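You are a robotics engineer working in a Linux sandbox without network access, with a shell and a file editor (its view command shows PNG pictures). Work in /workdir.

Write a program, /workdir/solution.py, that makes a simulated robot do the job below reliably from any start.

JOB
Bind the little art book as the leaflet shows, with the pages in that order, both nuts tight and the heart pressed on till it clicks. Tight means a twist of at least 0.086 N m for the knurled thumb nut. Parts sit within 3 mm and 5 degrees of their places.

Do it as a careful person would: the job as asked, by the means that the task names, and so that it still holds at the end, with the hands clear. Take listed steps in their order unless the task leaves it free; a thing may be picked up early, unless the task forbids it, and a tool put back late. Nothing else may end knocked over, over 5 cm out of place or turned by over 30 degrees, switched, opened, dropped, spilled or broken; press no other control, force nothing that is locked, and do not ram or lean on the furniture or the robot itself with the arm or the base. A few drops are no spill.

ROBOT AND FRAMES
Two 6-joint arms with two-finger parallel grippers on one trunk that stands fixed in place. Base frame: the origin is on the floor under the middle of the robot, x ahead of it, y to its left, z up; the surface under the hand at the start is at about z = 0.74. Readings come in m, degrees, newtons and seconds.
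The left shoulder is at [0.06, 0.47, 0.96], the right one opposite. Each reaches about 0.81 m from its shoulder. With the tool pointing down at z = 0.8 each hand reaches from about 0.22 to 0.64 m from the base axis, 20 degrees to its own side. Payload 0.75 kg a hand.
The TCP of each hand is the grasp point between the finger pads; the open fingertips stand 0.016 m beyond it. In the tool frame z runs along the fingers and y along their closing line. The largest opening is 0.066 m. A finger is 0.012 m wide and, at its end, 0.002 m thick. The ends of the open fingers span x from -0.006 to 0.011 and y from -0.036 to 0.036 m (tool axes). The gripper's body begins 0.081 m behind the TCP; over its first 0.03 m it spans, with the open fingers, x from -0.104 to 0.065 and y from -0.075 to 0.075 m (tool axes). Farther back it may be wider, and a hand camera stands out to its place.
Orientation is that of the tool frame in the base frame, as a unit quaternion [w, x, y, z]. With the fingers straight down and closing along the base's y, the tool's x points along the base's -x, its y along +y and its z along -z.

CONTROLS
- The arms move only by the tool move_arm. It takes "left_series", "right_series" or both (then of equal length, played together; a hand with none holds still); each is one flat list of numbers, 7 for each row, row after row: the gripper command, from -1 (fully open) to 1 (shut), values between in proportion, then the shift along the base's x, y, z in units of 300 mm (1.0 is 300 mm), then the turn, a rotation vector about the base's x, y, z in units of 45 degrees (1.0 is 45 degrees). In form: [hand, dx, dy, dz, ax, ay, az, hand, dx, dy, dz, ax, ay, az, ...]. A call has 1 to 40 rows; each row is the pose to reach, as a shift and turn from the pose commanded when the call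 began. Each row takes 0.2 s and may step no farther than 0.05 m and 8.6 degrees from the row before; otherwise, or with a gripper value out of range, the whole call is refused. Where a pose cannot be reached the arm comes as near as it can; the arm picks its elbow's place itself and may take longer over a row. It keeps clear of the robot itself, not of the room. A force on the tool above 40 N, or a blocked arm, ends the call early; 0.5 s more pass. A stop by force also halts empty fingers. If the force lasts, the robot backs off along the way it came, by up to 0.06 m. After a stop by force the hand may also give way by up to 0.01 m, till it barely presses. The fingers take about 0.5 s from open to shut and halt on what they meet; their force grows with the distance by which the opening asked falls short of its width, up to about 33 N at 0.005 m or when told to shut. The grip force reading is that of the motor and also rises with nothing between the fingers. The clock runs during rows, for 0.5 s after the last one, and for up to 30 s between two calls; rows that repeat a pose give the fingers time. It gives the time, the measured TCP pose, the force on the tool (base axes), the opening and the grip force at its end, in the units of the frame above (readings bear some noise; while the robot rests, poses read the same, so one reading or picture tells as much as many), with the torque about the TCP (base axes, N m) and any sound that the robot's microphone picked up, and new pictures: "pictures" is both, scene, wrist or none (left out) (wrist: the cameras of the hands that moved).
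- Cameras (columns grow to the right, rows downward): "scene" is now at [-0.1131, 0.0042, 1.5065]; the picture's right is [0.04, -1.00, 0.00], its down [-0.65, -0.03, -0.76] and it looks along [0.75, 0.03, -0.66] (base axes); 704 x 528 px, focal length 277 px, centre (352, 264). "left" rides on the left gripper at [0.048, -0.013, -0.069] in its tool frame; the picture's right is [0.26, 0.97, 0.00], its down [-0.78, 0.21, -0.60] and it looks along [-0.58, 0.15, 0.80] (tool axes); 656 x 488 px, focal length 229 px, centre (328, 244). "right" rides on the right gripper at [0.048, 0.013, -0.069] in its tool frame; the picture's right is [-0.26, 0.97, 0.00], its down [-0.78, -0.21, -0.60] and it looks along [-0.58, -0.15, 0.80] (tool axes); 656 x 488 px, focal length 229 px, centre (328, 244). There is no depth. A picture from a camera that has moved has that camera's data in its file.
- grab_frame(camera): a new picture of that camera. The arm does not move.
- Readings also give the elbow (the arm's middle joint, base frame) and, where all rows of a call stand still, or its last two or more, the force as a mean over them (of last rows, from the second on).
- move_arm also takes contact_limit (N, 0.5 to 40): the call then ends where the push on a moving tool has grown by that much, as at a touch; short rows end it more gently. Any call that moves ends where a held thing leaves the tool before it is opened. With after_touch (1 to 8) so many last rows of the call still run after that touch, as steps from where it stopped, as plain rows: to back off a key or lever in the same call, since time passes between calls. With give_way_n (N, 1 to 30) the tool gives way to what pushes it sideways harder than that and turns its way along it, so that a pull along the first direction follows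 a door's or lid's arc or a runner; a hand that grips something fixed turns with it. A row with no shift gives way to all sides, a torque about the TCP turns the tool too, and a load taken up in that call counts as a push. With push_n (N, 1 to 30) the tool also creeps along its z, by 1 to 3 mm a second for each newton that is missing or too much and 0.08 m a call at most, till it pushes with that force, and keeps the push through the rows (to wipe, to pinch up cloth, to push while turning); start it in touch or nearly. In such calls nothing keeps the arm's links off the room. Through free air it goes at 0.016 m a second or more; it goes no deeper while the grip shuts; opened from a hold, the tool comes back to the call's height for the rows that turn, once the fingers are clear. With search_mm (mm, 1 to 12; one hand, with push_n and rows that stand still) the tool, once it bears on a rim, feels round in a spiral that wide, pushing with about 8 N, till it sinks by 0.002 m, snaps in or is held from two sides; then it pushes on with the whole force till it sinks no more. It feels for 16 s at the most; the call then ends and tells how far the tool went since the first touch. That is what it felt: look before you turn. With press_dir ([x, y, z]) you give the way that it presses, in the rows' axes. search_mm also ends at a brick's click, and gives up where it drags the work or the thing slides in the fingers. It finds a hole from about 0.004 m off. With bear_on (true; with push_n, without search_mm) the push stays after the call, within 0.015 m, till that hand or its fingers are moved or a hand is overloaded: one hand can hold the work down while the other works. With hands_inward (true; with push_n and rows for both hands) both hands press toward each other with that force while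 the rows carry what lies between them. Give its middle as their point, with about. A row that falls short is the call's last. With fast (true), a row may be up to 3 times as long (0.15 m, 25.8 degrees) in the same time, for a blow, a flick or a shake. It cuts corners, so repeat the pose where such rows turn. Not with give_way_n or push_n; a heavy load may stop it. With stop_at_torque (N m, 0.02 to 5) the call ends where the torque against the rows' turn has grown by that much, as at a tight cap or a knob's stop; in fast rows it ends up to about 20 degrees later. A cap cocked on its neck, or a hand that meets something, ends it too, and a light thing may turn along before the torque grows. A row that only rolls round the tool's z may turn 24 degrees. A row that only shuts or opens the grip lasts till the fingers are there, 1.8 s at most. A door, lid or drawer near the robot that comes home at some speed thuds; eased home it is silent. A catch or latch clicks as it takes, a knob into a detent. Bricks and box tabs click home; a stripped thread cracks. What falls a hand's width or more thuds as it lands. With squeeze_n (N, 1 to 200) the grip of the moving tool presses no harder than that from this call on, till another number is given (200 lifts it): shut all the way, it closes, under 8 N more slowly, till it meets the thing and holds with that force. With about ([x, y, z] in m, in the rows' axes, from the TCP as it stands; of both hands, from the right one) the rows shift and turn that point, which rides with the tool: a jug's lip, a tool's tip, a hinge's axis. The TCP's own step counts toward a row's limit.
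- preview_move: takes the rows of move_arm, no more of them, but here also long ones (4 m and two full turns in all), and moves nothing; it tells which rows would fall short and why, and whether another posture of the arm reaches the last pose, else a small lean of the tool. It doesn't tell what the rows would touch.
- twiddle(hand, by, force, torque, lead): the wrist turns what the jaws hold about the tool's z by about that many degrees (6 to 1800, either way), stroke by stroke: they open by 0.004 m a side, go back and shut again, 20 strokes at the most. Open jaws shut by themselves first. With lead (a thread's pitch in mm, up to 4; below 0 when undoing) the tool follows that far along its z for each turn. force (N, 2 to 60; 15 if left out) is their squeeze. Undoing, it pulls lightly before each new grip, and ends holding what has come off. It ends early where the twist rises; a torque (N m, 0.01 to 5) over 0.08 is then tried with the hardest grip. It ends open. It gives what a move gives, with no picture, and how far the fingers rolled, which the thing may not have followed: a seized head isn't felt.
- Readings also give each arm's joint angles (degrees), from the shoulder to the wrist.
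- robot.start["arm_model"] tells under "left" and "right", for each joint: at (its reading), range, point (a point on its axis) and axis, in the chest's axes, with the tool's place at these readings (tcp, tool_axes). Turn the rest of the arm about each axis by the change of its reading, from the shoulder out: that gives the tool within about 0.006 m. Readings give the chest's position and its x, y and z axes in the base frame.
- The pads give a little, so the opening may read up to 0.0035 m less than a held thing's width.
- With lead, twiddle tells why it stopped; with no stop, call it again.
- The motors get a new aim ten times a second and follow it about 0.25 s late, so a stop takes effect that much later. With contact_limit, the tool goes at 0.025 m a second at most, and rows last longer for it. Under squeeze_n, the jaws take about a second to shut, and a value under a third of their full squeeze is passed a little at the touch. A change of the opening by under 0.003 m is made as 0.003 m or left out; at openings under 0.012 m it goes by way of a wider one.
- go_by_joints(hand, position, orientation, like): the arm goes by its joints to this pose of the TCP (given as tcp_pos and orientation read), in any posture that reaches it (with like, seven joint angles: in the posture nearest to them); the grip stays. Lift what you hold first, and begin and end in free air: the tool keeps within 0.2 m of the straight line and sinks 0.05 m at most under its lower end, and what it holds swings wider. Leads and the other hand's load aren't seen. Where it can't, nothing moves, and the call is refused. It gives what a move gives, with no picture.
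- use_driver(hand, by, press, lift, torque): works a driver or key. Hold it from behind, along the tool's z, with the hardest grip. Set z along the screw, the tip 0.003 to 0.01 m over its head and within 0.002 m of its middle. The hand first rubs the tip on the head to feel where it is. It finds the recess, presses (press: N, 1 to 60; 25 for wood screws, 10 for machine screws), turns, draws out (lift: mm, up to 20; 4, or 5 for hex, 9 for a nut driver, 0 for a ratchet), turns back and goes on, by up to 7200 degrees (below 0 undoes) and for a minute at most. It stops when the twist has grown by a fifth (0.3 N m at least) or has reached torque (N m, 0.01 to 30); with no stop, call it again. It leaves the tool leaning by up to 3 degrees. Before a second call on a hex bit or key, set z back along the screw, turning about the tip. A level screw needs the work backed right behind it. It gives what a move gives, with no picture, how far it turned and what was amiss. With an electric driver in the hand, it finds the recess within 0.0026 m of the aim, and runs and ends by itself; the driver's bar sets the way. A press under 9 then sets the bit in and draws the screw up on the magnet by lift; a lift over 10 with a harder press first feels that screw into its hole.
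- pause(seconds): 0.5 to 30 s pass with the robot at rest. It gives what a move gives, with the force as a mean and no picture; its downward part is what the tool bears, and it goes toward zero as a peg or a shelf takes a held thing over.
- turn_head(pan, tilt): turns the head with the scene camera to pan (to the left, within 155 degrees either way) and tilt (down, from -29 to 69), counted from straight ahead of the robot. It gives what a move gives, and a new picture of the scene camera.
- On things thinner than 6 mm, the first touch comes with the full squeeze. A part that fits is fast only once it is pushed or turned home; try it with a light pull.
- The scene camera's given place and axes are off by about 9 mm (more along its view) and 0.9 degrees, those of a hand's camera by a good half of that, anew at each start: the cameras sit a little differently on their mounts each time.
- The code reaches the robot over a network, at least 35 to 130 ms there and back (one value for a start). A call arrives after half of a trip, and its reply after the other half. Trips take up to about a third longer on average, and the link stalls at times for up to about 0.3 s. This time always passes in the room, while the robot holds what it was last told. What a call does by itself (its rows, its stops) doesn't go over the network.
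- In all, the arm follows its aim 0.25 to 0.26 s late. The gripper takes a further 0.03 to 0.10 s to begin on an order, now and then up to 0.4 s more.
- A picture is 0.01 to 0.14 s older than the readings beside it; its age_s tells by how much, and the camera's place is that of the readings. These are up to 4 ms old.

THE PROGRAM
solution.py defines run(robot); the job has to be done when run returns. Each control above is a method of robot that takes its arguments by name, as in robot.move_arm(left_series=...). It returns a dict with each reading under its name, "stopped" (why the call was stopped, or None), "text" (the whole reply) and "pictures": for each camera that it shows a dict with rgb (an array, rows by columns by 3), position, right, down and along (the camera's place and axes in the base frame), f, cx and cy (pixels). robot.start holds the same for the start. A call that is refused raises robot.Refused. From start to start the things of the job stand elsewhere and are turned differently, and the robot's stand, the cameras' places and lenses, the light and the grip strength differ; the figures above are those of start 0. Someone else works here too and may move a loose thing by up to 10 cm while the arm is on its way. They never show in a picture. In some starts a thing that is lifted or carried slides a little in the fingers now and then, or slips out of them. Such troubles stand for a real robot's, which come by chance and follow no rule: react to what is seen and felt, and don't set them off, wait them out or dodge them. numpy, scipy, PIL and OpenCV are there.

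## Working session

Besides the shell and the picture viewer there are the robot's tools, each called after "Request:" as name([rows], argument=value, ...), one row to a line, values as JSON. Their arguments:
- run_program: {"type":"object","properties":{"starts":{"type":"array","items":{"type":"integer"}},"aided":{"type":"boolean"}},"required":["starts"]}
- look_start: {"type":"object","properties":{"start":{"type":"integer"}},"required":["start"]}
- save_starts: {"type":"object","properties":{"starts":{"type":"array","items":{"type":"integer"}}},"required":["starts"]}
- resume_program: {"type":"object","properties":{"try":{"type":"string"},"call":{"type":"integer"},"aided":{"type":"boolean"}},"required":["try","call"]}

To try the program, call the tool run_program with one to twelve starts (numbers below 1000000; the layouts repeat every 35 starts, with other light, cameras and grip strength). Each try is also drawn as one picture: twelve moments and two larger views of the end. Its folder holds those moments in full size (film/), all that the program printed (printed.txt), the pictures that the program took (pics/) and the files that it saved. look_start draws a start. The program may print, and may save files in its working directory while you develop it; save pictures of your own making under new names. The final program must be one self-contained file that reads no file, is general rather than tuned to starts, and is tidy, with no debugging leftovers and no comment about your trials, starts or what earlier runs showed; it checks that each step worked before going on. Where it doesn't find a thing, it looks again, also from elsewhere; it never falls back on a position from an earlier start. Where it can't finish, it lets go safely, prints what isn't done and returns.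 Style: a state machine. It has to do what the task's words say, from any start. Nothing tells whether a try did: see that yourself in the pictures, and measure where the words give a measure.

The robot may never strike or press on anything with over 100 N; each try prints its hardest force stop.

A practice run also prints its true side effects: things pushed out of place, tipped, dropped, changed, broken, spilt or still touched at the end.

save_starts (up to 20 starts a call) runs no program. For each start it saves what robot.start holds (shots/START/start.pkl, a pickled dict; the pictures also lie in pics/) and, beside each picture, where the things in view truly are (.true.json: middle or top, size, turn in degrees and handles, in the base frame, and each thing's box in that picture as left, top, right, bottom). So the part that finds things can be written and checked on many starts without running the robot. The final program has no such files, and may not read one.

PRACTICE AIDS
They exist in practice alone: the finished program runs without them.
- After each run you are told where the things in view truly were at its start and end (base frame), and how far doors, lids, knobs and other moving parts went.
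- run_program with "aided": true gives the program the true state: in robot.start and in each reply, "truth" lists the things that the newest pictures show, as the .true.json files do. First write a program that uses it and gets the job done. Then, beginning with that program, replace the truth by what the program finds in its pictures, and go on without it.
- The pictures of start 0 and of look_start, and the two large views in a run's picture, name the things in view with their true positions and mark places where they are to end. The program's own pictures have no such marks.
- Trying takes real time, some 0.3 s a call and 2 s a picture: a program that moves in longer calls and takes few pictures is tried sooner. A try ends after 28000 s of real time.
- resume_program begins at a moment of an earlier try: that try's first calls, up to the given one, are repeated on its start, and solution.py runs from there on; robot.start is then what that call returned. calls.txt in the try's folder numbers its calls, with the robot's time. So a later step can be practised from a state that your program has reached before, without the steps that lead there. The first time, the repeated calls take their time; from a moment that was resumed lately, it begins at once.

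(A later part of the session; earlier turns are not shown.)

```bash
cd /workdir; cat src/e_work.py
```

```text
# ---------------------------------------------------------------------------------------------
# The table, and getting about there
# ---------------------------------------------------------------------------------------------

# Hand poses for the first pictures: yaw, lean and the camera's height over the table.
SURVEY_LOOKS = ((90, -25, 0.15), (60, -10, 0.2), (0, -15, 0.16), (-50, 15, 0.2), (-90, 20, 0.17), (0, 15, 0.19),
                (100, 0, 0.17))


class Workshop:
    """What the robot knows of the table, and how it moves and looks about there."""

    def __init__(self, robot):
        self.robot, self.head = robot, Head()
        self.arms = [Arm(robot, side) for side in ("left", "right")]
        self.pages = [Part(colour + " page", PAGE, (colour,)) for colour in PAGE_ORDER]
        self.spacers = [Part("spacer", SPACER, ("white",)) for _ in self.pages]
        self.front = Part("front cover", FRONT_COVER, ("dark",))
        self.back = Part("back cover", BACK_COVER, ("dark",))
        self.nuts = [Part("nut", NUT, (*BRASS, "dark brass", "yellow", "white")) for _ in POSTS]
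        self.heart = Part("heart", HEART, ("crimson", "maroon", "pink"))
        self.parts = [*self.pages, *self.spacers, self.back, self.front, *self.nuts, self.heart]
        self.seats = {self.back: np.eye(4)}
        self.arm = self.carried = self.held = self.site = None
        self.furniture = Relief()
        self.furniture.add([[0, -1, 0], [STAND_FRONT, -1, 0], [STAND_FRONT, 1, 0], [0, 1, 0]], 0, STAND_TOP)

    # The book: its parts have their seats in the back cover's frame

    @property
    def loose(self):
        return [part for part in self.parts if part not in self.seats]

    @property
    def top(self):
        """The uppermost board of the book."""
        return [part for part in self.seats if part.shape not in (NUT, HEART)][-1]

    @property
    def stack_top(self):
        """The frame between the posts on top of the boards that are bound so far."""
        return self.back.pose @ shift(z=self.seats[self.top][2, 3])

    @property
    def tips(self):
        """The frame between the tips of the posts."""
        return self.back.pose @ shift(z=POST_HEIGHT)

    def place_book(self, pose):
        """Note that the book stands under that frame between its posts."""
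        self.site = level(*pose[:2, 3], MAT_TOP + BACK_COVER.thickness, yaw_of(pose))
        for part, seat in self.seats.items():
            part.pose = self.site @ seat

    def bind(self, part, seat):
        """Note that a part has become one with the book; seat is its pose on top of the stack."""
        self.seats[part] = shift(z=self.seats[self.top][2, 3]) @ seat
        part.pose, part.lost, part.on_posts = self.back.pose @ self.seats[part], False, part.shape in BOARDS

    def settle(self, part, pose):
        """Note where a part has been seen."""
        part.pose, part.lost = pose, False
        if part in self.seats and part is not self.back:
            self.place_book(pose @ inverse(self.seats[part]))

    # Room

    def relief(self, without=()):
        relief = Relief(self.furniture)
        for part in self.parts:
            if part.pose is not None and part is not self.carried and part not in without:
                for corners in part.corners(), *(ORNAMENTS if part.shape is PAGE else ()):
                    relief.add(apply(part.pose, corners), 1.5 * MM)
                for tip in apply(self.tips, POSTS) if part is self.back else ():
                    relief.add([tip], 7 * MM)
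        return relief

    def in_the_way(self, part, pose, site):
        """Whether a part at that pose would be under the book or too near it for the fingers."""
        local = apply(inverse(site) @ pose, part.underside()) - BACK_COVER.middle
        return part is not self.back and bool((abs(local[:, :2]) < BACK_COVER.size / 2 + 16 * MM).all(1).any())

    def room(self, arm, tool, relief):
        """The gap under the hand and its load at a pose; negative also where the arm cannot go."""
        opening = max(arm.opening, FULL_OPENING * (1 - arm.grip) / 2)
        if arm.spare(tool) < -4 * MM or not keeps_off_stand(arm, tool, opening):
            return -1.0
        points = hand_points(opening)
        if self.carried:
            points = np.concatenate([points, apply(self.held, self.carried.underside())])
        return relief.clearance(apply(tool, points))

    def take(self, arm):
        """Make an arm the working one; the other gets out of its way."""
        if self.arm not in (None, arm):
            self.park()
        self.arm = arm
        if not arm.aim_known:
            arm.take_aim()
        return arm

    def travel(self, goal, margin=18 * MM):
        """Go up, across and down to a pose, no higher than the way needs."""
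        arm, relief, here = self.arm, self.relief(), self.arm.tool
        first, last = (min(margin, self.room(arm, pose, relief) - 3 * MM) for pose in (here, goal))
        if last < -10 * MM:
            raise Setback("there is no room for the hand")
        for rise, inward in sorted(itertools.product(np.arange(0, 0.3, 0.01), (0, 0.05, 0.1)), key=sum):
            height = min(here[2, 3], goal[2, 3]) + rise
            up, over = (arm.drawn_in(shift(-inward, 0, max(0, height - pose[2, 3])) @ pose) for pose in (here, goal))
            legs = (up, over, margin, 30), (here, up, first, 8), (over, goal, last, 8)
            if all(self.room(arm, pose, relief) > least
                   for start, end, least, count in legs for pose in arm.line(start, end, np.linspace(0, 1, count))):
                break
        else:
            raise Setback("there is no free way for the hand")
        route = [end for start, end in ((here, up), (up, over), (over, goal)) if abs(gap(start, end)).max() > 1e-4]
        arm.glide(*route, speed=0.15 if self.carried else 0.22)

    def park(self):
        self.travel(shift(0.3, 0.5 * self.arm.sign, 1.03) @ pointing(0))
        self.arm = None

    def best_arm(self, point):
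        """The arm that stands upright over a point with most reach to spare."""
        return max(self.arms, key=lambda arm: arm.spare(shift(*point) @ pointing(0)) + 0.03 * (arm is self.arm))

    # Pictures

    def snap(self):
        return View(self.robot.grab_frame(camera=self.arm.side)["pictures"][self.arm.side], self.arm)

    def vantage(self, target, yaw, lean, height, relief):
        """A pose that has the target in the clear part of the picture, drawn in till it is free and
        in reach. Returns how far it had to be drawn in, and the pose."""
        arm, tool = self.arm, pointing(yaw, lean)
        sight = tool[:3, :3] @ [-0.25, 0, 1]
        tool[:3, 3] = target + sight / sight[2] * height - tool[:3, :3] @ arm.mount[:3, 3]
        start = shift(max(0, 0.27 - tool[0, 3])) @ tool
        way = np.array([0.32, 0.3 * arm.sign, tool[2, 3] + 0.08]) - start[:3, 3]
        for share in np.linspace(0, 1, 30):
            pose = shift(*share * way) @ start
            if arm.spare(pose) > 3 * MM and self.room(arm, pose, relief) > 20 * MM:
                return distance(pose, tool), pose
        return np.inf, None

    def look_at(self, target, yaw, lean, height, leeway=25 * MM):
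        """A list with one picture of the target, or an empty one if there is no pose for it. Where
        the hand cannot stand as asked, within some leeway, it looks outward from its shoulder."""
        relief, bearing = self.relief(), np.arctan2(*(target - self.arm.shoulder)[1::-1])
        options = []
        for stance in (yaw, lean), (bearing, 0.0), (bearing, 15 * DEG), (bearing, 30 * DEG):
            options.append(self.vantage(target, *stance, height, relief))
            if options[-1][0] < leeway:
                break
        _, pose = min(options, key=lambda option: option[0])
        if pose is None:
            return []
        self.travel(pose)
        return [self.snap()]

    def close_views(self, target, tool):
        """Two pictures of a point, taken with the open hand turned about as in that pose."""
        yaw, lean = np.arctan2(-tool[0, 1], tool[1, 1]), np.clip(-np.arcsin(tool[2, 0]), -45 * DEG, 10 * DEG)
        self.arm.set_opening(FULL_OPENING)
        return [view for side, height in ((1, 0.15), (-1, 0.135))
                for view in self.look_at(target + side * 25 * MM * tool[:3, 1], yaw, lean, height)]

    def look_round(self, centre, inner, outer):
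        """Pictures of that part of the table that lies between two distances from a point."""
        offsets = [offset for offset in lattice(range(-490, 500, 140), range(-770, 780, 140), [0])
                   if inner <= np.linalg.norm(offset) < outer]
        targets = [np.r_[(centre + offset)[:2], MAT_TOP] for offset in offsets]
        targets = [target for target in targets if (abs(apply(inverse(self.mat), target)[:2]) < self.mat_size / 2 + 0.1).all()]
        views = []
        for arm in sorted(self.arms, key=lambda arm: arm is not self.arm):
            own = [target for target in targets if (target[1] > 0) == (arm.sign > 0)]
            for target, yaw in zip(own, itertools.cycle((70, 0, 35))):
                self.take(arm).set_opening(FULL_OPENING)
                views += self.look_at(target, arm.sign * yaw * DEG, -10 * DEG, 0.19, leeway=0.05)
        return views

    # Finding things

    def known(self, part):
        """The other parts whose places are known and do not depend on this one's."""
        return [other for other in self.parts if not (other is part or other.lost or other is self.carried)
                and not (part in self.seats and other in self.seats)]

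    def occupied(self, part, pose):
        """Whether at that pose the part would run through, or lie under, another one."""
        points = apply(pose, part.underside() * [1, 1, 0.3])
        for other in self.known(part):
            local = apply(inverse(other.pose), points) - other.shape.middle
            if np.mean((abs(local[:, :2]) < other.shape.size / 2).all(1) & (local[:, 2] < 1 * MM)) > 0.15:
                return True
        return False

    def search(self, parts, views, low, high, z=MAT_TOP + 10 * MM, piled=False):
        """Look for lost parts with their tops at about a height, in pictures of a patch of the table:
        on its free parts, or also piled on things of another colour."""
        plan = Plan(views, low, high, z, 2 * MM)
        rows, columns = np.moveaxis(self.furniture.cells(plan.grid), -1, 0)
        for kind in dict.fromkeys((part.shape, part.colours) for part in parts):
            wanted = [part for part in parts if (part.shape, part.colours) == kind]
            taken = (self.furniture.heights[rows, columns] > 0.77) | (plan.grid[..., 0] < 0.19)
            for other in self.known(wanted[0]):
                if not piled or other.colours == wanted[0].colours:
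                    taken |= plan.within(other.shape, other.pose, 1 * MM)
            for score, guess in plan.spot(wanted[0], len(wanted) + 8, taken):
                pose = examine(views, wanted[0], guess) if score > 0.2 else None
                if pose is not None and not self.occupied(wanted[0], pose):
                    self.settle(wanted.pop(0), pose)
                    if not wanted:
                        break

    def review(self, first, views, centre, radius):
        """Check all that should lie near a point, and search there for what is lost; one part goes first."""
        parts = sorted([self.top, *self.loose], key=lambda part: part is not first)
        for part in parts:
            if not part.lost and np.linalg.norm((part.middle - centre)[:2]) < radius:
                pose = examine(views, part, part.pose)
                part.lost = pose is None
                if pose is not None:
                    self.settle(part, pose)
        patch = np.maximum(centre[:2] - radius - 0.08, (0.15, -0.6)), np.minimum(centre[:2] + radius + 0.08, (0.9, 0.8))
        stack = 0.0 if self.back.pose is None else self.seats[self.top][2, 3]
        for rise, piled in (0, False), (0, True), (stack, True), (stack + 10 * MM, True):
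            lost = [part for part in parts if part.lost]
            if lost:
                self.search(lost, views, *patch, MAT_TOP + 8 * MM + rise, piled)

    def survey(self):
        """Find the pages, calibrate both arms on them, and find everything else."""
        for arm in self.arms:
            self.take(arm)
        self.park()
        scene = View(self.robot.turn_head(pan=8, tilt=50)["pictures"]["scene"], self.head)
        self.head.grey = mat_grey([scene])
        plan = Plan([scene], (0.2, -0.45), (0.8, 0.75), RAIL_TOP + PAGE.thickness, 3 * MM)
        for page in self.pages:
            self.settle(page, plan.spot(page, 1, ~plan.known)[0][1])
        low, high = np.min([page.middle for page in self.pages], 0), np.max([page.middle for page in self.pages], 0)
        views = self.first_pictures(low, high)
        calibrate([scene] + views, self.pages, (60, 60, 40, 30, 20, 12, 6))
        for page in self.pages:
            page.pose = right_way_round(views, page, page.pose)
        self.enter_leaflet(scene)
        patch = low[:2] - (0.12, 0.3), high[:2] + (0.17, 0.15)
        self.search(self.spacers, views, *patch)
        boards = [part for part in self.pages + self.spacers if not part.lost]
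        for part in boards:
            part.pose = level(*part.pose[:2, 3], RAIL_TOP + part.shape.thickness, yaw_of(part.pose))
        miss = calibrate([scene] + views, boards, (4, 3, 2, 2))
        log("calibrated", len(views), len(miss), np.median(abs(miss)))  #DEV
        self.search([self.back], views + [scene], *patch, MAT_TOP + BACK_COVER.thickness)
        self.search([self.front, *self.nuts, self.heart], views + [scene], *patch)
        self.enter_mat(boards)

    def first_pictures(self, low, high):
        """Pictures of the pages and their surroundings from many sides, taken from a safe height."""
        bare, self.furniture = self.furniture, Relief(self.furniture)
        for x, z in (0, 0.81), (high[0] + 0.07, 1.05):
            self.furniture.add([[x, -1, 0], [1, -1, 0], [1, 1, 0], [x, 1, 0]], 0, z)
        views = []
        try:
            for arm in self.arms:
                nearest = sorted(self.pages, key=lambda page: np.linalg.norm(page.middle - arm.shoulder))
                targets = [page.middle for page in nearest[:4 if arm.sign > 0 else 3]]
                looks = list(zip(SURVEY_LOOKS + SURVEY_LOOKS[::-1], itertools.cycle(targets)))
                y = low[1] + (0.175 if arm.sign > 0 else -0.1)
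                looks += [((yaw, -15, 0.17), np.array([x, y, low[2]]))
                          for yaw, x in ((90, low[0]), (30, low[0] + 0.05), (90, high[0] - 0.03), (20, high[0] - 0.03))]
                self.take(arm)
                own = [view for (yaw, lean, height), target in looks
                       for view in self.look_at(target, arm.sign * yaw * DEG, lean * DEG, height, leeway=0.3)]
                arm.grey = mat_grey(own)
                views += own
        finally:
            self.furniture = bare
        return views

    def enter_leaflet(self, scene):
        """The leaflet is the white thing that leans back behind the mat."""
        far, middle = max(page.middle[0] for page in self.pages), np.mean([page.middle[1] for page in self.pages])
        plan = Plan([scene], (far + 0.06, middle - 0.6), (far + 0.4, middle + 0.4), TABLE_TOP + 2 * MM, 3 * MM)
        darkest, brightest = plan.colours.min(-1), plan.colours.max(-1)
        white = cv2.morphologyEx(((darkest > 1.35) & (brightest < 1.3 * darkest)).astype(np.uint8),
                                 cv2.MORPH_CLOSE, np.ones((5, 5)))
        count, labels, stats, _ = cv2.connectedComponentsWithStats(white)
        for label in range(1, count):
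            if stats[label, cv2.CC_STAT_AREA] > 1000:
                for step in range(8):
                    self.furniture.add(plan.grid[labels == label] + [0.02 * step, 0, 0], 6 * MM, 0.78 + 0.036 * step)

    def enter_mat(self, boards):
        """The mat reaches a little farther than the boards on it, and these lie across pairs of rails."""
        yaw = np.angle(np.mean([np.exp(2j * (yaw_of(part.pose) + np.pi / 2)) for part in boards])) / 2 - np.pi / 2
        corners = apply(turn("z", -yaw), np.concatenate([apply(part.pose, part.corners()) for part in boards]))
        low, high = corners.min(0), corners.max(0)
        self.mat = turn("z", yaw) @ shift(*(low + high)[:2] / 2, MAT_TOP)
        self.mat_size = (high - low)[:2] + 10 * MM
        self.furniture.add(apply(self.mat, lattice((-1, 1), (-1, 1), [0]) * np.r_[self.mat_size, 0] / 2 / MM), 18 * MM)
        xs = np.sort(apply(inverse(self.mat), [part.middle for part in boards])[:, 0])
        self.tracks = [group.mean() for group in np.split(xs, np.flatnonzero(np.diff(xs) > 50 * MM) + 1)]
        for x, side in itertools.product(self.tracks, (-1, 1)):
            ends = [[x + side * 24 * MM, end * self.mat_size[1] / 2, RAIL_TOP - MAT_TOP] for end in (-1, 1)]
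            self.furniture.add(apply(self.mat, ends), 4.5 * MM)
```

```bash
cd /workdir; cat src/f_plan.py dev/p1.py dev/drive.py dev/show.sh dev/v1.py dev/m1.py dev/harness.py
```

```text
# ---------------------------------------------------------------------------------------------
# Planning
# ---------------------------------------------------------------------------------------------

RAKE_GAP = 6 * MM


@dataclass(eq=False)
class Hold:
    """A way to take a part: the tool's pose in the part's frame, the width between the pads, the
    opening before they close, and how far the fingertips overlap what they take. Only some holds
    are fit for the assembly itself. One without a width is a rake: the fingers stand behind the part."""
    tool: np.ndarray
    width: float
    opening: float
    depth: float
    cost: float
    assembles: bool = False


def pads_at(point, below, yaw, lean):
    """The tool with its pads round a point, reaching so far below it (mm, degrees)."""
    tool, lean = pointing(yaw * DEG, lean * DEG), lean * DEG
    beyond = (below * MM - PAD_WIDTH / 2 * abs(np.sin(lean))) / np.cos(lean)
    return shift(*np.multiply(point, MM) - tool[:3, :3] @ (FINGERTIP - [0, 0, beyond])) @ tool


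@functools.lru_cache
def holds(shape):
    """All the holds for lifting a shape. A slight lean away from the camera gives it the best view."""
    half, width, around = shape.thickness / 2 / MM, shape.size[1], range(0, 360, 15)
    if shape is BACK_COVER:
        return [Hold(pads_at((x, 0, 36), 12, yaw, lean), 4.5 * MM, 30 * MM, 4 * MM, abs(lean + 5) / 20, True)
                for x in (-36, 36) for yaw in around for lean in range(-45, 46, 15)]
    if shape is NUT:
        upright = [Hold(shift(z=FINGERTIP[2] - 8.5 * MM) @ pointing(yaw * DEG), 22 * MM, 34 * MM, 8.5 * MM, 0, True)
                   for yaw in around]
        return upright + [Hold(pads_at((0, 0, -half), half - 2, yaw, lean), 22 * MM, 34 * MM, 9 * MM, abs(lean) / 20)
                          for yaw in around for lean in (-40, -30, -15, 15, 30, 40)]
    if shape is HEART:
        result = []
        for yaw in 90, -90, 45, -45, 135, -135:
            closing, outline = turn("z", yaw * DEG)[:2, 1], shape.outlines[0]
            ends = outline[[np.argmin(outline @ closing), np.argmax(outline @ closing)]]
            width, across = np.ptp(ends @ closing), abs(yaw) == 90
            result += [Hold(pads_at((*ends.mean(0) / MM, -half), half - 2.5, yaw, lean), width, width + 12 * MM, 8 * MM,
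                            abs(lean) / 20 + (not across), across and abs(lean) <= 15) for lean in range(-45, 46, 5)]
        return result
    return [Hold(pads_at((0, shape.middle[1] / MM, -half), half + reach, yaw, lean), width, min(width + 10 * MM, FULL_OPENING),
                 shape.thickness + reach * MM, abs(lean - best) / 20 + extra, lean <= 10)
            for yaw in (0, 180) for lean in range(-45, 46, 5) for reach, best, extra in ((2, -20, 0), (0.7, 0, 3))]


@functools.lru_cache
def drags(shape, way):
    """The holds for dragging a board in one direction of its y axis. Spread fingers keep it straight.
    Shut ones at the middle of its edge, or a pinch on its stud, can lean any way and so reach farther."""
    edge, result = shape.middle[1] - way * shape.size[1] / 2, []
    slanted = [(yaw, lean) for yaw in range(0, 360, 15) for lean in range(25, 51, 5)]
    rakes = [(yaw, lean, FULL_OPENING) for yaw in (90, -90) for lean in range(-45, 46, 5)]
    for (yaw, lean, opening), reach in itertools.product(rakes + [(*slant, 0.0) for slant in slanted], (1.5, 0)):
        tool = pads_at((0, 0, -shape.thickness / MM), reach, yaw, lean)
        points = apply(tool, hand_points(opening, 60))
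        x, y, _ = max(points[points[:, 2] < 0], key=lambda point: way * point[1])
        result.append(Hold(shift(0 if opening else -x, edge - y - way * RAKE_GAP) @ tool, 0.0, opening,
                           shape.thickness + reach * MM, abs(lean) / 30 + 2 * (not opening) + 2 * (not reach)))
    for yaw, lean in slanted if shape is FRONT_COVER else ():
        tool = shift(*STUD[:2], -1 * MM) @ pointing(yaw * DEG, lean * DEG) @ shift(*-FINGERTIP - [PAD_WIDTH / 2, 0, 0])
        result.append(Hold(tool, 4 * MM, 18 * MM, STUD[2] + 1 * MM, lean / 30 + 0.5))
    return result


class Way(Enum):
    """How a move ends: in the book, set down somewhere, or dragged there."""
    BIND = auto()
    SET_DOWN = auto()
    DRAG = auto()


@dataclass
class Move:
    part: Part
    arm: Arm
    hold: Hold
    target: np.ndarray
    way: Way
    cost: float


def strain(arm, hold, pose, relief, fine=False):
    """What it costs an arm to hold a part so at that pose; infinite where it has no reach or no room.
    A nearly stretched arm is too coarse for fine work."""
    tool = pose @ hold.tool
    spare = arm.spare(tool) - 24 * MM * fine
    if spare < 6 * MM or arm.spare(shift(z=45 * MM) @ tool) < 0:
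        return np.inf
    if relief.clearance(apply(tool, hand_points(hold.opening))) < -1 * MM or not keeps_off_stand(arm, tool, hold.opening):
        return np.inf
    return max(0.0, 1 - spare / (50 * MM)) ** 2


class Planner:
    """Finds the arm, the hold and, if need be, the stop by which a part gets to one of its places."""

    def __init__(self, shop, part, without=()):
        self.shop, self.part, self.relief = shop, part, shop.relief(without=[part, *without])
        self.grips = [(arm, hold) for arm in shop.arms for hold in holds(part.shape)]
        self.starts = self.usable(self.grips, part.pose, shop.relief() if part.shape is BACK_COVER else self.relief)

    def usable(self, grips, pose, relief, fine=False):
        """The grips that work at a pose with their costs, the best first."""
        rated = [(hold.cost + strain(arm, hold, pose, relief, fine), arm, hold) for arm, hold in grips]
        return sorted((entry for entry in rated if entry[0] < np.inf), key=lambda entry: entry[0])

    def best(self, targets, way=Way.BIND):
        """The best move to one of the targets with one of the grips that work at the start."""
        best = None
        for cost, arm, hold in self.starts:
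            if best and best.cost < cost:
                break
            for target in targets if hold.assembles or way is not Way.BIND else ():
                roll = abs(wrap(yaw_of(target) - yaw_of(self.part.pose)))
                total = cost + strain(arm, hold, target, self.relief, way is Way.BIND) + 0.1 * roll
                if total < (best.cost if best else np.inf):
                    best = Move(self.part, arm, hold, target, way, total)
        return best

    def stops(self, near):
        """Free places to lie on the rails or on the mat, those near a pose first."""
        shop, shape = self.shop, self.part.shape
        thin, half = shape in BOARDS, shop.mat_size / 2
        xs, ys = (np.arange(0.035 - end, end - 0.034, 0.02) for end in half)
        spots = [(x, y, RAIL_TOP - MAT_TOP, 0.0) for x in shop.tracks for y in ys if thin]
        spots += [(x, y, 0.0, 0.3) for x in xs for y in ys]
        spots.sort(key=lambda spot: spot[3] + distance(shop.mat @ shift(*spot[:3]), near))
        margins = [[x, y, 0] for x in (-15 * MM, 15 * MM) for y in (-15 * MM, 15 * MM)]
        footprint = np.concatenate([self.part.underside() + margin for margin in margins])
        yaws = [0] if shape is NUT else (0, 180) if thin else range(0, 360, 45)
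        for x, y, z, _ in spots:
            for yaw in yaws:
                pose = shop.mat @ level(x, y, z + shape.thickness, yaw * DEG) @ shift(*-shape.middle)
                if self.relief.clearance(apply(pose, footprint)) > -0.5 * MM and not shop.in_the_way(self.part, pose, shop.site):
                    yield pose

    def aside(self, _):
        """The move that gets the part out of the way."""
        return self.best(list(itertools.islice(self.stops(self.part.pose), 40)), Way.SET_DOWN)

    def ends(self, places):
        """The grips that work at one of a part's places."""
        return list(dict.fromkeys((arm, hold) for place in places
                                  for _, arm, hold in self.usable(self.grips, place, self.relief, True) if hold.assembles))

    def by_stop(self, places):
        """The first of two moves that get the part to one of its places."""
        ends, moves = self.ends(places), []
        for stop in self.stops(places[0]) if self.starts and ends else ():
            onward = self.usable(ends, stop, self.relief)
            move = onward and self.best([stop], Way.SET_DOWN)
            if move:
                move.cost += onward[0][0] + 0.02 * len(moves)
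                moves.append(move)
                if len(moves) == 12:
                    break
        return min(moves, key=lambda move: move.cost, default=None)

    def by_drag(self, places):
        """Drag a board that no hand can grip where it lies toward where one can."""
        part, ends, moves = self.part, self.ends(places), []
        large = self.shop.relief(without=[part, *self.shop.nuts, self.shop.heart])
        for way in (1, -1) if part.shape in BOARDS else ():
            stops = [part.pose @ shift(y=way * length) for length in np.arange(10, 180, 10) * MM]
            stops = list(itertools.takewhile(lambda stop: large.clearance(apply(stop, part.underside())) > -2 * MM, stops))
            goals = [(cost + 2 * ((arm, hold) not in ends) + k / 15, k + 1) for k, stop in enumerate(stops)
                     for cost, arm, hold in self.usable(self.grips, stop, self.relief)]
            if not goals:
                continue
            onward, count = min(goals)
            grips = [(arm, hold) for arm in self.shop.arms for hold in drags(part.shape, way)]
            for cost, arm, hold in self.usable(grips, part.pose, self.relief):
                for k, stop in enumerate(stops[:count if hold.opening else min(count, 5)]):
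                    if strain(arm, hold, stop, self.relief) == np.inf:
                        break
                    moves.append(Move(part, arm, hold, stop, Way.DRAG, cost + onward + 2 * np.sqrt(count - k - 1)))
        return min(moves, key=lambda move: move.cost, default=None)


def choose_site(shop):
    """Where to build the book: on bare mat, with its spine to the rear like the pages', where the
    parts get most easily and a hand can stand upright over both posts."""
    small, half = [*shop.nuts, shop.heart], shop.mat_size / 2
    bare = shop.relief(without=[shop.back, *small])
    planners = [Planner(shop, part, [shop.back, *small]) for part in (*shop.pages, *shop.spacers, shop.front)]
    footprint = np.concatenate([shop.back.underside() + [x, 0, 1.5 * MM] for x in (-8 * MM, 8 * MM)])
    sites = [shop.mat @ shift(x, y, BACK_COVER.thickness) @ shift(*-BACK_COVER.middle)
             for x in np.arange(-half[0], half[0], 0.012) for y in np.arange(0.035 - half[1], half[1] - 0.035, 0.015)]

    def cost(site):
        if bare.clearance(apply(site, footprint)) < 0:
            return np.inf
        spare = max(min(arm.spare(shift(*tip) @ pointing(0)) for tip in apply(site @ shift(z=POST_HEIGHT), POSTS))
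                    for arm in shop.arms)
        if spare < 33 * MM:
            return np.inf
        moves = [planner.best([site @ shift(z=7 * MM) @ turn("z", yaw)
                               for yaw in np.arange(planner.part.shape.symmetry) * np.pi]) for planner in planners]
        return (sum(min(move.cost, 3) if move else 3 for move in moves) + 4 * max(0, 1 - spare / (100 * MM))
                + sum(2 * shop.in_the_way(part, part.pose, site) for part in small) + 2 * (site is not shop.back.pose))

    return min(sites + [shop.back.pose] * bool(abs(wrap(yaw_of(shop.back.pose) - yaw_of(shop.mat))) < 25 * DEG), key=cost)
import sys; sys.path.insert(0,'/workdir/dev')
from book import *
import json,glob,pickle,time
class R: pass
def world(s,rng):
    r=R(); r.start=pickle.load(open(f'/workdir/shots/{s}/start.pkl','rb')); w=Binder(r)
    T={}
    for f in glob.glob(f'/workdir/shots/{s}/pics/*.true.json'):
        for t in json.load(open(f))['things']: T[(t['name'],tuple(t['centre']))]=t
    g=lambda n:[t for k,t in T.items() if k[0]==n]
    def P(t,sh,z): return level(*t['centre'][:2],z,t['yaw']*DEG)@shift(*-sh.middle)
    w.back.pose=P(g('back cover')[0],BACK_COVER,.752); w.front.pose=P(g('front cover')[0],FRONT_COVER,.757)
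    F=level(*w.front.middle,yaw_of(w.front.pose)+np.pi/2)
    for p,(x,y) in zip(w.pages,((-100,350),(-200,495),(-100,0),(0,495),(-200,0),(-200,350),(-100,495))): p.pose=level(*apply(F,[x*MM,y*MM,0])[:2],.7555,yaw_of(w.front.pose))@shift(*-PAGE.middle)
    for k,p in enumerate(w.spacers): p.pose=level(*apply(F,[(-235+46*k)*MM,-.145,0])[:2],.757,yaw_of(w.front.pose)+np.pi)
    done=[]
    for p in (*w.nuts,w.heart):
        while True:
            c=apply(F,[rng.uniform(-.25,.05),rng.uniform(.07,.28),0])
            if np.hypot(*(c-w.back.middle)[:2])>.09 and all(np.hypot(*(c-d)[:2])>.05 for d in done): break
        done.append(c); p.pose=level(*c[:2],MAT_TOP+p.shape.thickness,rng.uniform(-3.2,3.2))
    for p in w.parts: p.lost=False
    w.enter_mat(w.pages+w.spacers); return w
def d(m):
    t=m.part.pose@m.hold.tool; lean=-np.degrees(np.arcsin(t[2,0]))
    return f"{m.part.name[:2]}:{m.arm.side[0]}{-lean:.0f}{'(%.0f)'%(1000*m.arm.spare(m.target@m.hold.tool)) if m.way is Way.BIND and m.arm.spare(m.target@m.hold.tool)<.05 else ''}{'' if m.way is Way.BIND else '>' if m.way is Way.SET_DOWN else 'D%.0f/%.0f'%(1000*distance(m.part.pose,m.target),m.hold.opening*1000)}"
if __name__=='__main__':
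  import book; book.log=lambda *a:None
  for s in map(int,sys.argv[1:]):
    t=time.time(); w=world(s,np.random.default_rng(s)); out=[]
    for k in range(40):
        if w.do_plan() is State.FINISH: break
        m=w.move; out.append(d(m)); p=m.part
        if m.way is not Way.BIND or p is w.back: p.pose=m.target
        elif p.shape in BOARDS: w.place_book(w.back.pose); w.bind(p,w.facing(m.target))
        else: w.bind(p,inverse(w.stack_top)@m.target)
    print(s,(w.back.middle[:2]*1000).round(),' '.join(out),w.complaints,len(w.loose),f'{time.time()-t:.0f}s',flush=True)
"""dev only: runs the state machine with checkpoints, so that resume_program can go on from one."""
import sys; sys.path.insert(0,'/workdir/dev')
import book, pickle, traceback, os, io, time
from book import *
from harness import Recorder
SH={k:getattr(book,k) for k in('PAGE','SPACER','FRONT_COVER','BACK_COVER','NUT','HEART')}
class Pk(pickle.Pickler):
    def persistent_id(s,o):
        if isinstance(o,Recorder): return 'robot'
        if isinstance(o,Shape): return [k for k,v in SH.items() if v is o][0]
        if isinstance(o,Relief): return ('relief',__import__('zlib').compress(o.heights.tobytes(),1))
        if isinstance(o,State): return ('state',o.name)
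def loads(b,robot):
    class U(pickle.Unpickler):
        def persistent_load(s,k):
            if k=='robot': return robot
            if k[0]=='state': return State[k[1]]
            if k[0]=='relief':
                r=Relief(); r.heights=np.frombuffer(__import__('zlib').decompress(k[1]),np.float32).reshape(r.heights.shape).copy(); return r
            return SH[k]
    return U(io.BytesIO(b)).load()
def dumps(o):
    f=io.BytesIO(); Pk(f).dump(o); return f.getvalue()
def checkpoint(run,call,robot=None,state=None):
    return loads([b for n,s,b in pickle.load(open(f'/workdir/runs/{run}/ck.pkl','rb')) if n==call and state in(None,s)][-1],robot)
def drive(robot,resume=None,stop=lambda job,state:False,after=None,before=None):
    robot=Recorder(robot); base=0; cks=[]; t0=time.time()
    if resume:
        base=resume[1]; job,state=checkpoint(*resume[:2],robot,*resume[2:])
        for k,v in Binder(robot).__dict__.items(): job.__dict__.setdefault(k,v)
    else: job,state=Binder(robot),State.SURVEY
    try:
        if before: state=before(job,state) or state
        while state is not State.DONE and not stop(job,state):
            state=job.step(state)
            n=base+len(robot.log)-1; cks.append((n,state.name,dumps((job,state)))); log('@',n,state.name,int(time.time()-t0))
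        if after: after(job)
    except Exception:
        log(traceback.format_exc()); print(traceback.format_exc()[-300:])
    finally:
        open('base','w').write(str(base)); robot.save(); pickle.dump(cks,open('ck.pkl','wb'))
#!/bin/bash
# show.sh run [extra pattern to drop]
grep -v "  home \|examine\|lifted\|seen\|sunk\|gripped${2:+\|$2}" /workdir/runs/$1*/notes.txt | cut -c1-${W:-150}
from m1 import *
from drive import checkpoint
import book; book.log=lambda *a: print(*[np.round(x, 2) if isinstance(x, (np.ndarray, float, np.floating)) else x for x in a])
def at(run,call,state=None):
    """job at a checkpoint with a Player that goes on from there"""
    import glob; run=glob.glob(f'/workdir/runs/{run}*')[0].split('/')[-1]
    P=Player(f'/workdir/runs/{run}'); cks=pickle.load(open(f'/workdir/runs/{run}/ck.pkl','rb')); base=cks[-1][0]-len(P.log)+1
    base=int(open(f'/workdir/runs/{run}/base').read()) if os.path.exists(f'/workdir/runs/{run}/base') else 0
    P.i=call-base; P.base=base; job,st=checkpoint(run,call,P,state); return job,st,P
def views(job,P,a,b):
    arms={x.side:x for x in job.arms}; V={}
    for i,(n,kw,r) in enumerate(P.log):
        if 'left_grip_width' in r and i+P.base<=b:
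            for x in job.arms: x.opening=r[x.side+'_grip_width']
        if a<=i+P.base<=b and n=='grab_frame' and kw['camera']!='scene': V[i+P.base]=View(P.get(i)['pictures'][kw['camera']],arms[kw['camera']])
    return V
def truth(P,i,*names): return [t for t in P.log[i-P.base][2].get('truth',[]) if any(n in t['name'] for n in names)]
import os
import sys; sys.path.insert(0,'/workdir/dev')
from book import *
from harness import Player
import pickle
np.set_printoptions(linewidth=200,suppress=True,precision=2)
def load(d):
    P=Player(d); c=pickle.load(open(d+'/cal.pkl','rb')); arms={k:Arm(P,k) for k in('left','right')}; head=Head()
    for b,f,g in zip((head,*arms.values()),c['flaws'],c['grey']): b.flaws=f; b.grey=g
    V={i:View(P.get(i)['pictures'][kw['camera']],arms[kw['camera']]) for i,(n,kw,r) in enumerate(P.log) if n=='grab_frame'}
    return P,arms,V,c['n']
def crop(v,X,R,size=260,lines=()):
    cam=inverse(v.camera); u=v.pixels(apply(cam,X)); r=229*R/apply(cam,X)[2]; k=size/2/r
    M=np.array([[k,0,size/2-k*u[0]],[0,k,size/2-k*u[1]]]); im=cv2.warpAffine(v.rgb,M,(size,size),flags=cv2.INTER_CUBIC)
    for L in lines:
        p=(v.pixels(apply(cam,L))-u)*k+size/2
        for q in p: cv2.circle(im,tuple(np.round(q).astype(int)),1,(0,255,255),-1)
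    return im
def sheet(ims,cols,f='/tmp/m.png'):
    ims=list(ims); ims+=[ims[0]*0]*(-len(ims)%cols); cv2.imwrite(f,np.vstack([np.hstack(ims[i:i+cols]) for i in range(0,len(ims),cols)])[...,::-1])
if __name__=='__main__':
    P,arms,V,n=load('runs/013_start14'); C=[v for i,v in V.items() if i>=n]; print(len(C),[a.flaws.round(3) for a in arms.values()])
    for k,v in enumerate(C): cv2.imwrite(f'/tmp/c{k:02d}.png',v.rgb[...,::-1])
"""dev only: records what the robot replies, and plays it back offline."""
import pickle, numpy as np, cv2, os, sys, time, traceback
def strip(r):
    r=dict(r)
    if r.get('pictures'): r['pictures']={k:{a:b for a,b in p.items() if a!='rgb'} for k,p in r['pictures'].items()}
    return r
class Recorder:
    def __init__(s,robot):
        s._r=robot; s.start=robot.start; s.Refused=robot.Refused; s.log=[('start',{},strip(robot.start))]
    def __getattr__(s,name):
        f=getattr(s._r,name)
        def call(**kw):
            try: r=f(**kw)
            except s.Refused as e:
                s.log.append((name,kw,{'refused':str(e)})); raise
            s.log.append((name,kw,strip(r))); return r
        return call
    def save(s): pickle.dump(s.log,open('rec.pkl','wb'))
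class End(BaseException): pass
class Player:
    class Refused(Exception): pass
    def __init__(s,d,upto=None,then=None):
        s.d=d; s.log=pickle.load(open(d+'/rec.pkl','rb')); s.i=0; s.index(); s.start=s.get(0); s.upto=upto or len(s.log)-1; s.then=then
        if then: s.Refused=then.Refused
    def index(s):
        import glob
        s.files={}
        for cam in('left','right','scene'):
            fs=sorted(glob.glob(f'{s.d}/pics/*_{cam}.png'),key=lambda f:int(os.path.basename(f).split('_')[0]))
            ids=[i for i,(n,kw,r) in enumerate(s.log) if cam in (r.get('pictures') or {})]
            if len(fs)!=len(ids): print('picture count differs',cam,len(fs),len(ids))
            s.files.update({(i,cam):f for i,f in zip(ids,fs)})
    def get(s,i):
        r=dict(s.log[i][2])
        if r.get('pictures'): r['pictures']={k:dict(p,rgb=cv2.imread(s.files[i,k])[...,::-1].copy()) for k,p in r['pictures'].items()}
        return r
    def __getattr__(s,name):
        def call(**kw):
            s.i+=1
            if s.i>s.upto:
                if s.then: return getattr(s.then,name)(**kw)
                raise End()
            if s.log[s.i][0]!=name: print('replay differs at',s.i,name,s.log[s.i][0]); raise End()
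            if 'refused' in s.log[s.i][2]: raise s.Refused(s.log[s.i][2]['refused'])
            return s.get(s.i)
        return call
```

```bash
cd /workdir; sed -n 1,300p src/g_job.py
```

```text
# ---------------------------------------------------------------------------------------------
# The job
# ---------------------------------------------------------------------------------------------

class State(Enum):
    SURVEY = auto()
    PLAN = auto()
    LOOK = auto()
    SEARCH = auto()
    LOCATE = auto()
    DRAG = auto()
    PICK = auto()
    SET_DOWN = auto()
    THREAD = auto()
    SEAT = auto()
    SCREW = auto()
    TIGHTEN = auto()
    PRESS = auto()
    CHECK = auto()
    RECOVER = auto()
    FINISH = auto()
    DONE = auto()


RELEASE_HEIGHT = 3 * MM
PATIENCE = 90  # steps without a part being added to the book


@dataclass
class Screwing:
    """How far the work on a nut has come."""
    firm: bool = False
    turned: float = 0.0


class Binder(Workshop):
    """The states of the job; each does one step, checks it, and names the next state."""

    def __init__(self, robot):
        super().__init__(robot)
        self.part = self.move = self.failed = self.trouble = None
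        self.steps = self.setbacks = self.helps = 0
        self.slack, self.idle_twist = {}, {arm: 0.11 for arm in self.arms}
        self.complaints, self.clicked = [], False

    def step(self, state):
        self.steps += 1
        if self.steps > PATIENCE and not self.carried or self.steps > PATIENCE + 10:
            state = State.FINISH
        try:
            return getattr(self, "do_" + state.name.lower())()
        except (Setback, self.robot.Refused, ValueError) as setback:
            log("SETBACK", state.name, repr(setback), "" if isinstance(setback, Setback) else __import__("traceback").format_exc())  #DEV
            self.setbacks += 1
            self.failed = self.failed if state is State.RECOVER else state
            return State.RECOVER

    # Finding and planning

    def do_survey(self):
        self.survey()
        log("lost", [part.name for part in self.parts if part.lost])  #DEV
        return State.PLAN if self.back.lost else State.LOCATE

    def next_parts(self):
        """The parts of which one has to be moved next, and the places that it may go to."""
        for part in (*self.nuts, self.heart):
            if len(self.seats) < 5 and self.in_the_way(part, part.pose, self.site):
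                return [part], None
        step = gap(self.back.pose, self.site)
        if np.linalg.norm(step[:3]) > 10 * MM or np.linalg.norm(step[3:]) > 10 * DEG:
            return [self.back], [self.site]
        order = [*itertools.chain(*(([page], self.spacers) for page in self.pages)), [self.front], self.nuts, self.nuts,
                 [self.heart]]
        parts = [part for part in order[len(self.seats) - 1] if part not in self.seats]
        shape, seat = parts[0].shape, self.stack_top @ shift(z=parts[0].shape.thickness)
        if shape is NUT:
            return parts, [seat @ shift(*self.free_post) @ turn("z", yaw * DEG) for yaw in range(0, 360, 15)]
        if shape is HEART:
            return parts, [seat @ shift(*STUD[:2])]
        return parts, [seat @ level(0, 0, RELEASE_HEIGHT, k * np.pi) for k in range(shape.symmetry)]

    @property
    def free_post(self):
        seats = [self.seats[nut][0, 3] for nut in self.nuts if nut in self.seats]
        return POSTS[1] if seats and seats[0] < 0 else POSTS[0]

    def do_plan(self):
        self.setbacks = self.helps = 0
        for part in self.parts:
            if part.pose is None or part is self.top and part.lost:
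                return self.miss(part)
        if self.slack:
            self.part = next(iter(self.slack))
            return State.TIGHTEN
        if not self.loose:
            return State.FINISH
        if self.site is None:
            self.site = choose_site(self)
            log("site", apply(self.site, BACK_COVER.middle) * 1000)  #DEV
        parts, places = self.next_parts()
        planners = [Planner(self, part) for part in parts if not part.lost]
        if not planners:
            return self.miss(parts[0])
        for means in (Planner.best, Planner.by_stop, Planner.by_drag) if places else (Planner.aside,):
            moves = list(filter(None, (means(planner, places) for planner in planners)))
            if moves:
                self.move = min(moves, key=lambda move: move.cost)
                self.part = self.move.part
                log("PLAN", self.part.name, self.move.arm.side, means.__name__, self.part.middle * 1000, self.move.target[:3, 3] * 1000, self.move.cost)  #DEV
                return State.LOOK
        self.complaints.append(f"No hand can take the {parts[0].name} where it lies.")
        return State.FINISH

    def miss(self, part):
        """Note that a part is not where it was, so that it is searched for."""
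        self.part, part.lost = part, True
        self.trouble = self.mat[:3, 3] if part.pose is None else part.middle
        return State.SEARCH

    def do_look(self):
        part, expected = self.part, self.part.pose
        self.take(self.move.arm)
        pose = examine(self.close_views(part.middle, expected @ self.move.hold.tool), part, expected)
        if pose is None:
            return self.miss(part)
        self.settle(part, pose)
        step = gap(expected, pose)
        log("  seen", step[:3] * 1000, step[3:] / DEG)  #DEV
        if np.linalg.norm(step[:3]) > 5 * MM or np.linalg.norm(step[3:]) > 10 * DEG:
            return State.PLAN
        return State.DRAG if self.move.way is Way.DRAG else State.PICK

    def do_search(self):
        """Look round the place of some trouble, ever wider while the part in work is not found."""
        views = []
        for inner, outer in (0.0, 0.12), (0.12, 0.25), (0.25, 0.9):
            views += self.look_round(self.trouble, inner, outer)
            self.review(self.part, views, self.trouble, outer)
            log("  searched", outer, len(views), [part.name for part in self.parts if part.lost])  #DEV
            if not self.part.lost:
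                return State.SEAT if self.over_posts(self.part) else State.LOCATE
        self.complaints.append(f"The {self.part.name} cannot be found.")
        return State.FINISH

    def over_posts(self, part):
        """Whether a loose board lies with its holes at the posts."""
        return part.shape in BOARDS and part not in self.seats and distance(part.pose, self.back.pose) < 8 * MM

    def book_views(self, point):
        tool = self.back.pose @ pointing((1 + self.arm.sign) * np.pi / 2, -20 * DEG)
        return self.close_views(point, tool)

    def do_locate(self):
        top = self.top
        if top.pose is not None:
            self.take(self.best_arm(top.middle))
            pose = examine(self.book_views(top.middle), top, top.pose)
            if pose is not None:
                log("  located", gap(top.pose, pose)[:3] * 1000, gap(top.pose, pose)[3:] / DEG)  #DEV
                self.settle(top, pose)
                return State.PLAN
        return self.miss(top)

    # Moving parts

    def reach_round(self, tool, opening, depth):
        """Come down to a pose with the fingers open; the last stretch, of that depth, is straight."""
        arm = self.arm
        arm.set_opening(opening)
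        self.travel(arm.drawn_in(shift(z=depth + 30 * MM) @ tool))
        if arm.home_in(shift(z=depth) @ tool, np.eye(4), 1.2 * MM) > 2.5 * MM:
            raise Setback("the hand does not come to rest over the " + self.part.name)
        return arm.sink(arm.tool[2, 3] - tool[2, 3])

    def take_hold(self):
        part, arm, hold = self.part, self.arm, self.move.hold
        short = self.reach_round(part.pose @ hold.tool, hold.opening, hold.depth + 2 * MM)
        log("  sunk", short * 1000, gap(arm.tool, part.pose @ hold.tool)[:3] * 1000)  #DEV
        if short > min(hold.depth - 1.2 * MM, 3 * MM):
            raise Setback("the fingers do not get round the " + part.name)
        if hold.width:
            arm.ease()
            arm.squeeze(15 if part.shape in BOARDS else 30)
            log("  gripped", arm.opening * 1000, arm.reply[arm.side + "_gripper_force"])  #DEV
            if not arm.grips(hold.width):
                raise Setback("the fingers have not closed on the " + part.name)

    def do_drag(self):
        part, arm, pinched = self.part, self.arm, self.move.hold.width > 0
        self.take_hold()
        way = gap(part.pose, self.move.target)[:3] * [1, 1, 0]
        part.pose, end = shift(*way) @ part.pose, shift(*way) @ arm.tool
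        if pinched:
            arm.glide(end, speed=0.04)
            arm.release()
        else:
            arm.glide(shift(*way / np.linalg.norm(way) * RAKE_GAP) @ end, end, speed=0.04)
        arm.rise(30 * MM)
        return State.PLAN

    def do_pick(self):
        part, arm, hold = self.part, self.arm, self.move.hold
        self.take_hold()
        held = inverse(arm.tool) @ part.pose
        self.carried, self.held = part, shift(y=(inverse(hold.tool) - held)[1, 3]) @ held
        self.setbacks, part.on_posts = 0, False
        arm.rise(30 * MM)
        log("  lifted", arm.opening * 1000)  #DEV
        if not arm.grips(hold.width):
            raise Setback("the " + part.name + " has stayed behind")
        return self.delivery()

    def delivery(self):
        """The state that brings the carried part to its target."""
        if self.move.way is Way.SET_DOWN or self.part is self.back:
            return State.SET_DOWN
        return {NUT: State.SCREW, HEART: State.PRESS}.get(self.part.shape, State.THREAD)

    def in_hand(self):
        """Measure how the carried part sits in the fingers. Returns the picture, with the part masked."""
        part, view = self.carried, self.snap()
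        tool = view.camera @ inverse(self.arm.camera_in_tool())
        free = np.array([3 * MM, 3 * MM, 3 * MM, 0.06, 0.1, 0.06]) * ([0.3] * 3 + [0.01] * 3 if part.shape is NUT else 1)
        pose, count, share = fit([view], part, tool @ self.held, free, (20, 12, 6, 3, 2))
        log("  in hand", count, share, gap(tool @ self.held, pose)[:3] * 1000, gap(tool @ self.held, pose)[3:] / DEG)  #DEV
        if count < 8 or share < 0.4:
            raise Setback("the " + part.name + " does not show in the hand")
        self.held = inverse(tool) @ pose
        view.hide(apply(inverse(view.camera) @ pose, part.corners()), 3)
        return view

    @property
    def load(self):
        """The pose of the carried part."""
        return self.arm.tool @ self.held

    def lower(self, z, stride=5 * MM):
        """Lower the carried part to a height. Returns by how much it has stayed above."""
        return self.arm.sink(self.load[2, 3] - z, stride)

    def let_go(self, pose):
        arm = self.arm
        arm.ease()
        arm.release()
        self.carried.pose, self.carried = pose, None
        arm.rise(self.clear_height())

    def clear_height(self):
        """How far the hand has to rise to be clear of what it has been working on."""
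        near = self.back.pose is not None and distance(self.arm.tool, self.back.pose) < 0.1
        return np.clip(near * (self.tips[2, 3] + 35 * MM - self.arm.tool[2, 3]) if near else 0, 30 * MM, 0.1)

    def do_set_down(self):
        part, arm, target = self.part, self.arm, self.move.target
        self.travel(arm.drawn_in(shift(z=35 * MM) @ target @ inverse(self.held)))
        if part is not self.back:
            with contextlib.suppress(Setback):
                self.in_hand()
        arm.home_in(shift(z=4 * MM) @ target, self.held, 2 * MM)
        short = self.lower(target[2, 3] - 0.5 * MM)
        log("  set down", short * 1000)  #DEV
        if short > 4 * MM:
            raise Setback("something lies under the " + part.name)
        self.let_go(target)
        if self.setbacks:
            return State.SEARCH
        return State.LOCATE if part is self.back else State.PLAN

    # Boards

    def find_posts(self, view, posts=POSTS):
        """Refine the book's place by the tips of its posts. Returns their frame and how well they show."""
        spread = np.array([0.7 * MM, 0.7 * MM, 0.5 * MM, 1e-4, 1e-4, 0.8 * DEG])
        tips, count, share = fit([view], Part("posts", Pins(posts, 2.4 * MM, 5 * MM), BRASS), self.tips, spread, (4, 3, 2))
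        log("  posts", count, share, gap(self.tips, tips)[:3] * 1000, gap(self.tips, tips)[5] / DEG)  #DEV
        self.place_book(tips)
        return tips, share

    def find_book(self, views):
        """The pose of the book's uppermost board, which must be about where it was."""
        top = self.top
        pose, count, share = fit(views, top, top.pose, ANYHOW * [1, 1, 0.5, 1, 1, 1], (12, 6, 4, 2, 2))
        log("  book", count, share, gap(top.pose, pose)[:3] * 1000, gap(top.pose, pose)[3:] / DEG)  #DEV
        if count < 15 or share < 0.45:
            raise Setback("the book is not where it was")
        return pose

    def beside_posts(self, goal, posts=POSTS):
        """Bring the load near a goal, to where the camera sees the tips past it and past the fingers."""
        view, relief = self.in_hand(), self.relief()
        sight = cv2.distanceTransform(np.pad(view.clear, 1), cv2.DIST_L2, 3)
        points = apply(self.tips, np.concatenate([posts, posts - [0, 0, 6 * MM]]))
        steps, options = lattice(range(-90, 91, 6), range(-78, 79, 6), (20, 35, 50)), []
        for yaw in np.arange(-30, 31, 15):
            tool = goal @ turn("z", yaw * DEG) @ inverse(self.held)
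            pixels = view.pixels(apply(inverse(tool @ self.arm.camera_in_tool()), points - steps[:, None]))
            margins = map_coordinates(sight, pixels.T[::-1] + 1, order=0).min(0)
            costs = np.linalg.norm(steps, axis=1) / MM + abs(yaw) + 8 * np.maximum(0, 14 - margins)
            options += [(cost, shift(*step) @ tool) for cost, step in zip(costs, steps)]
```

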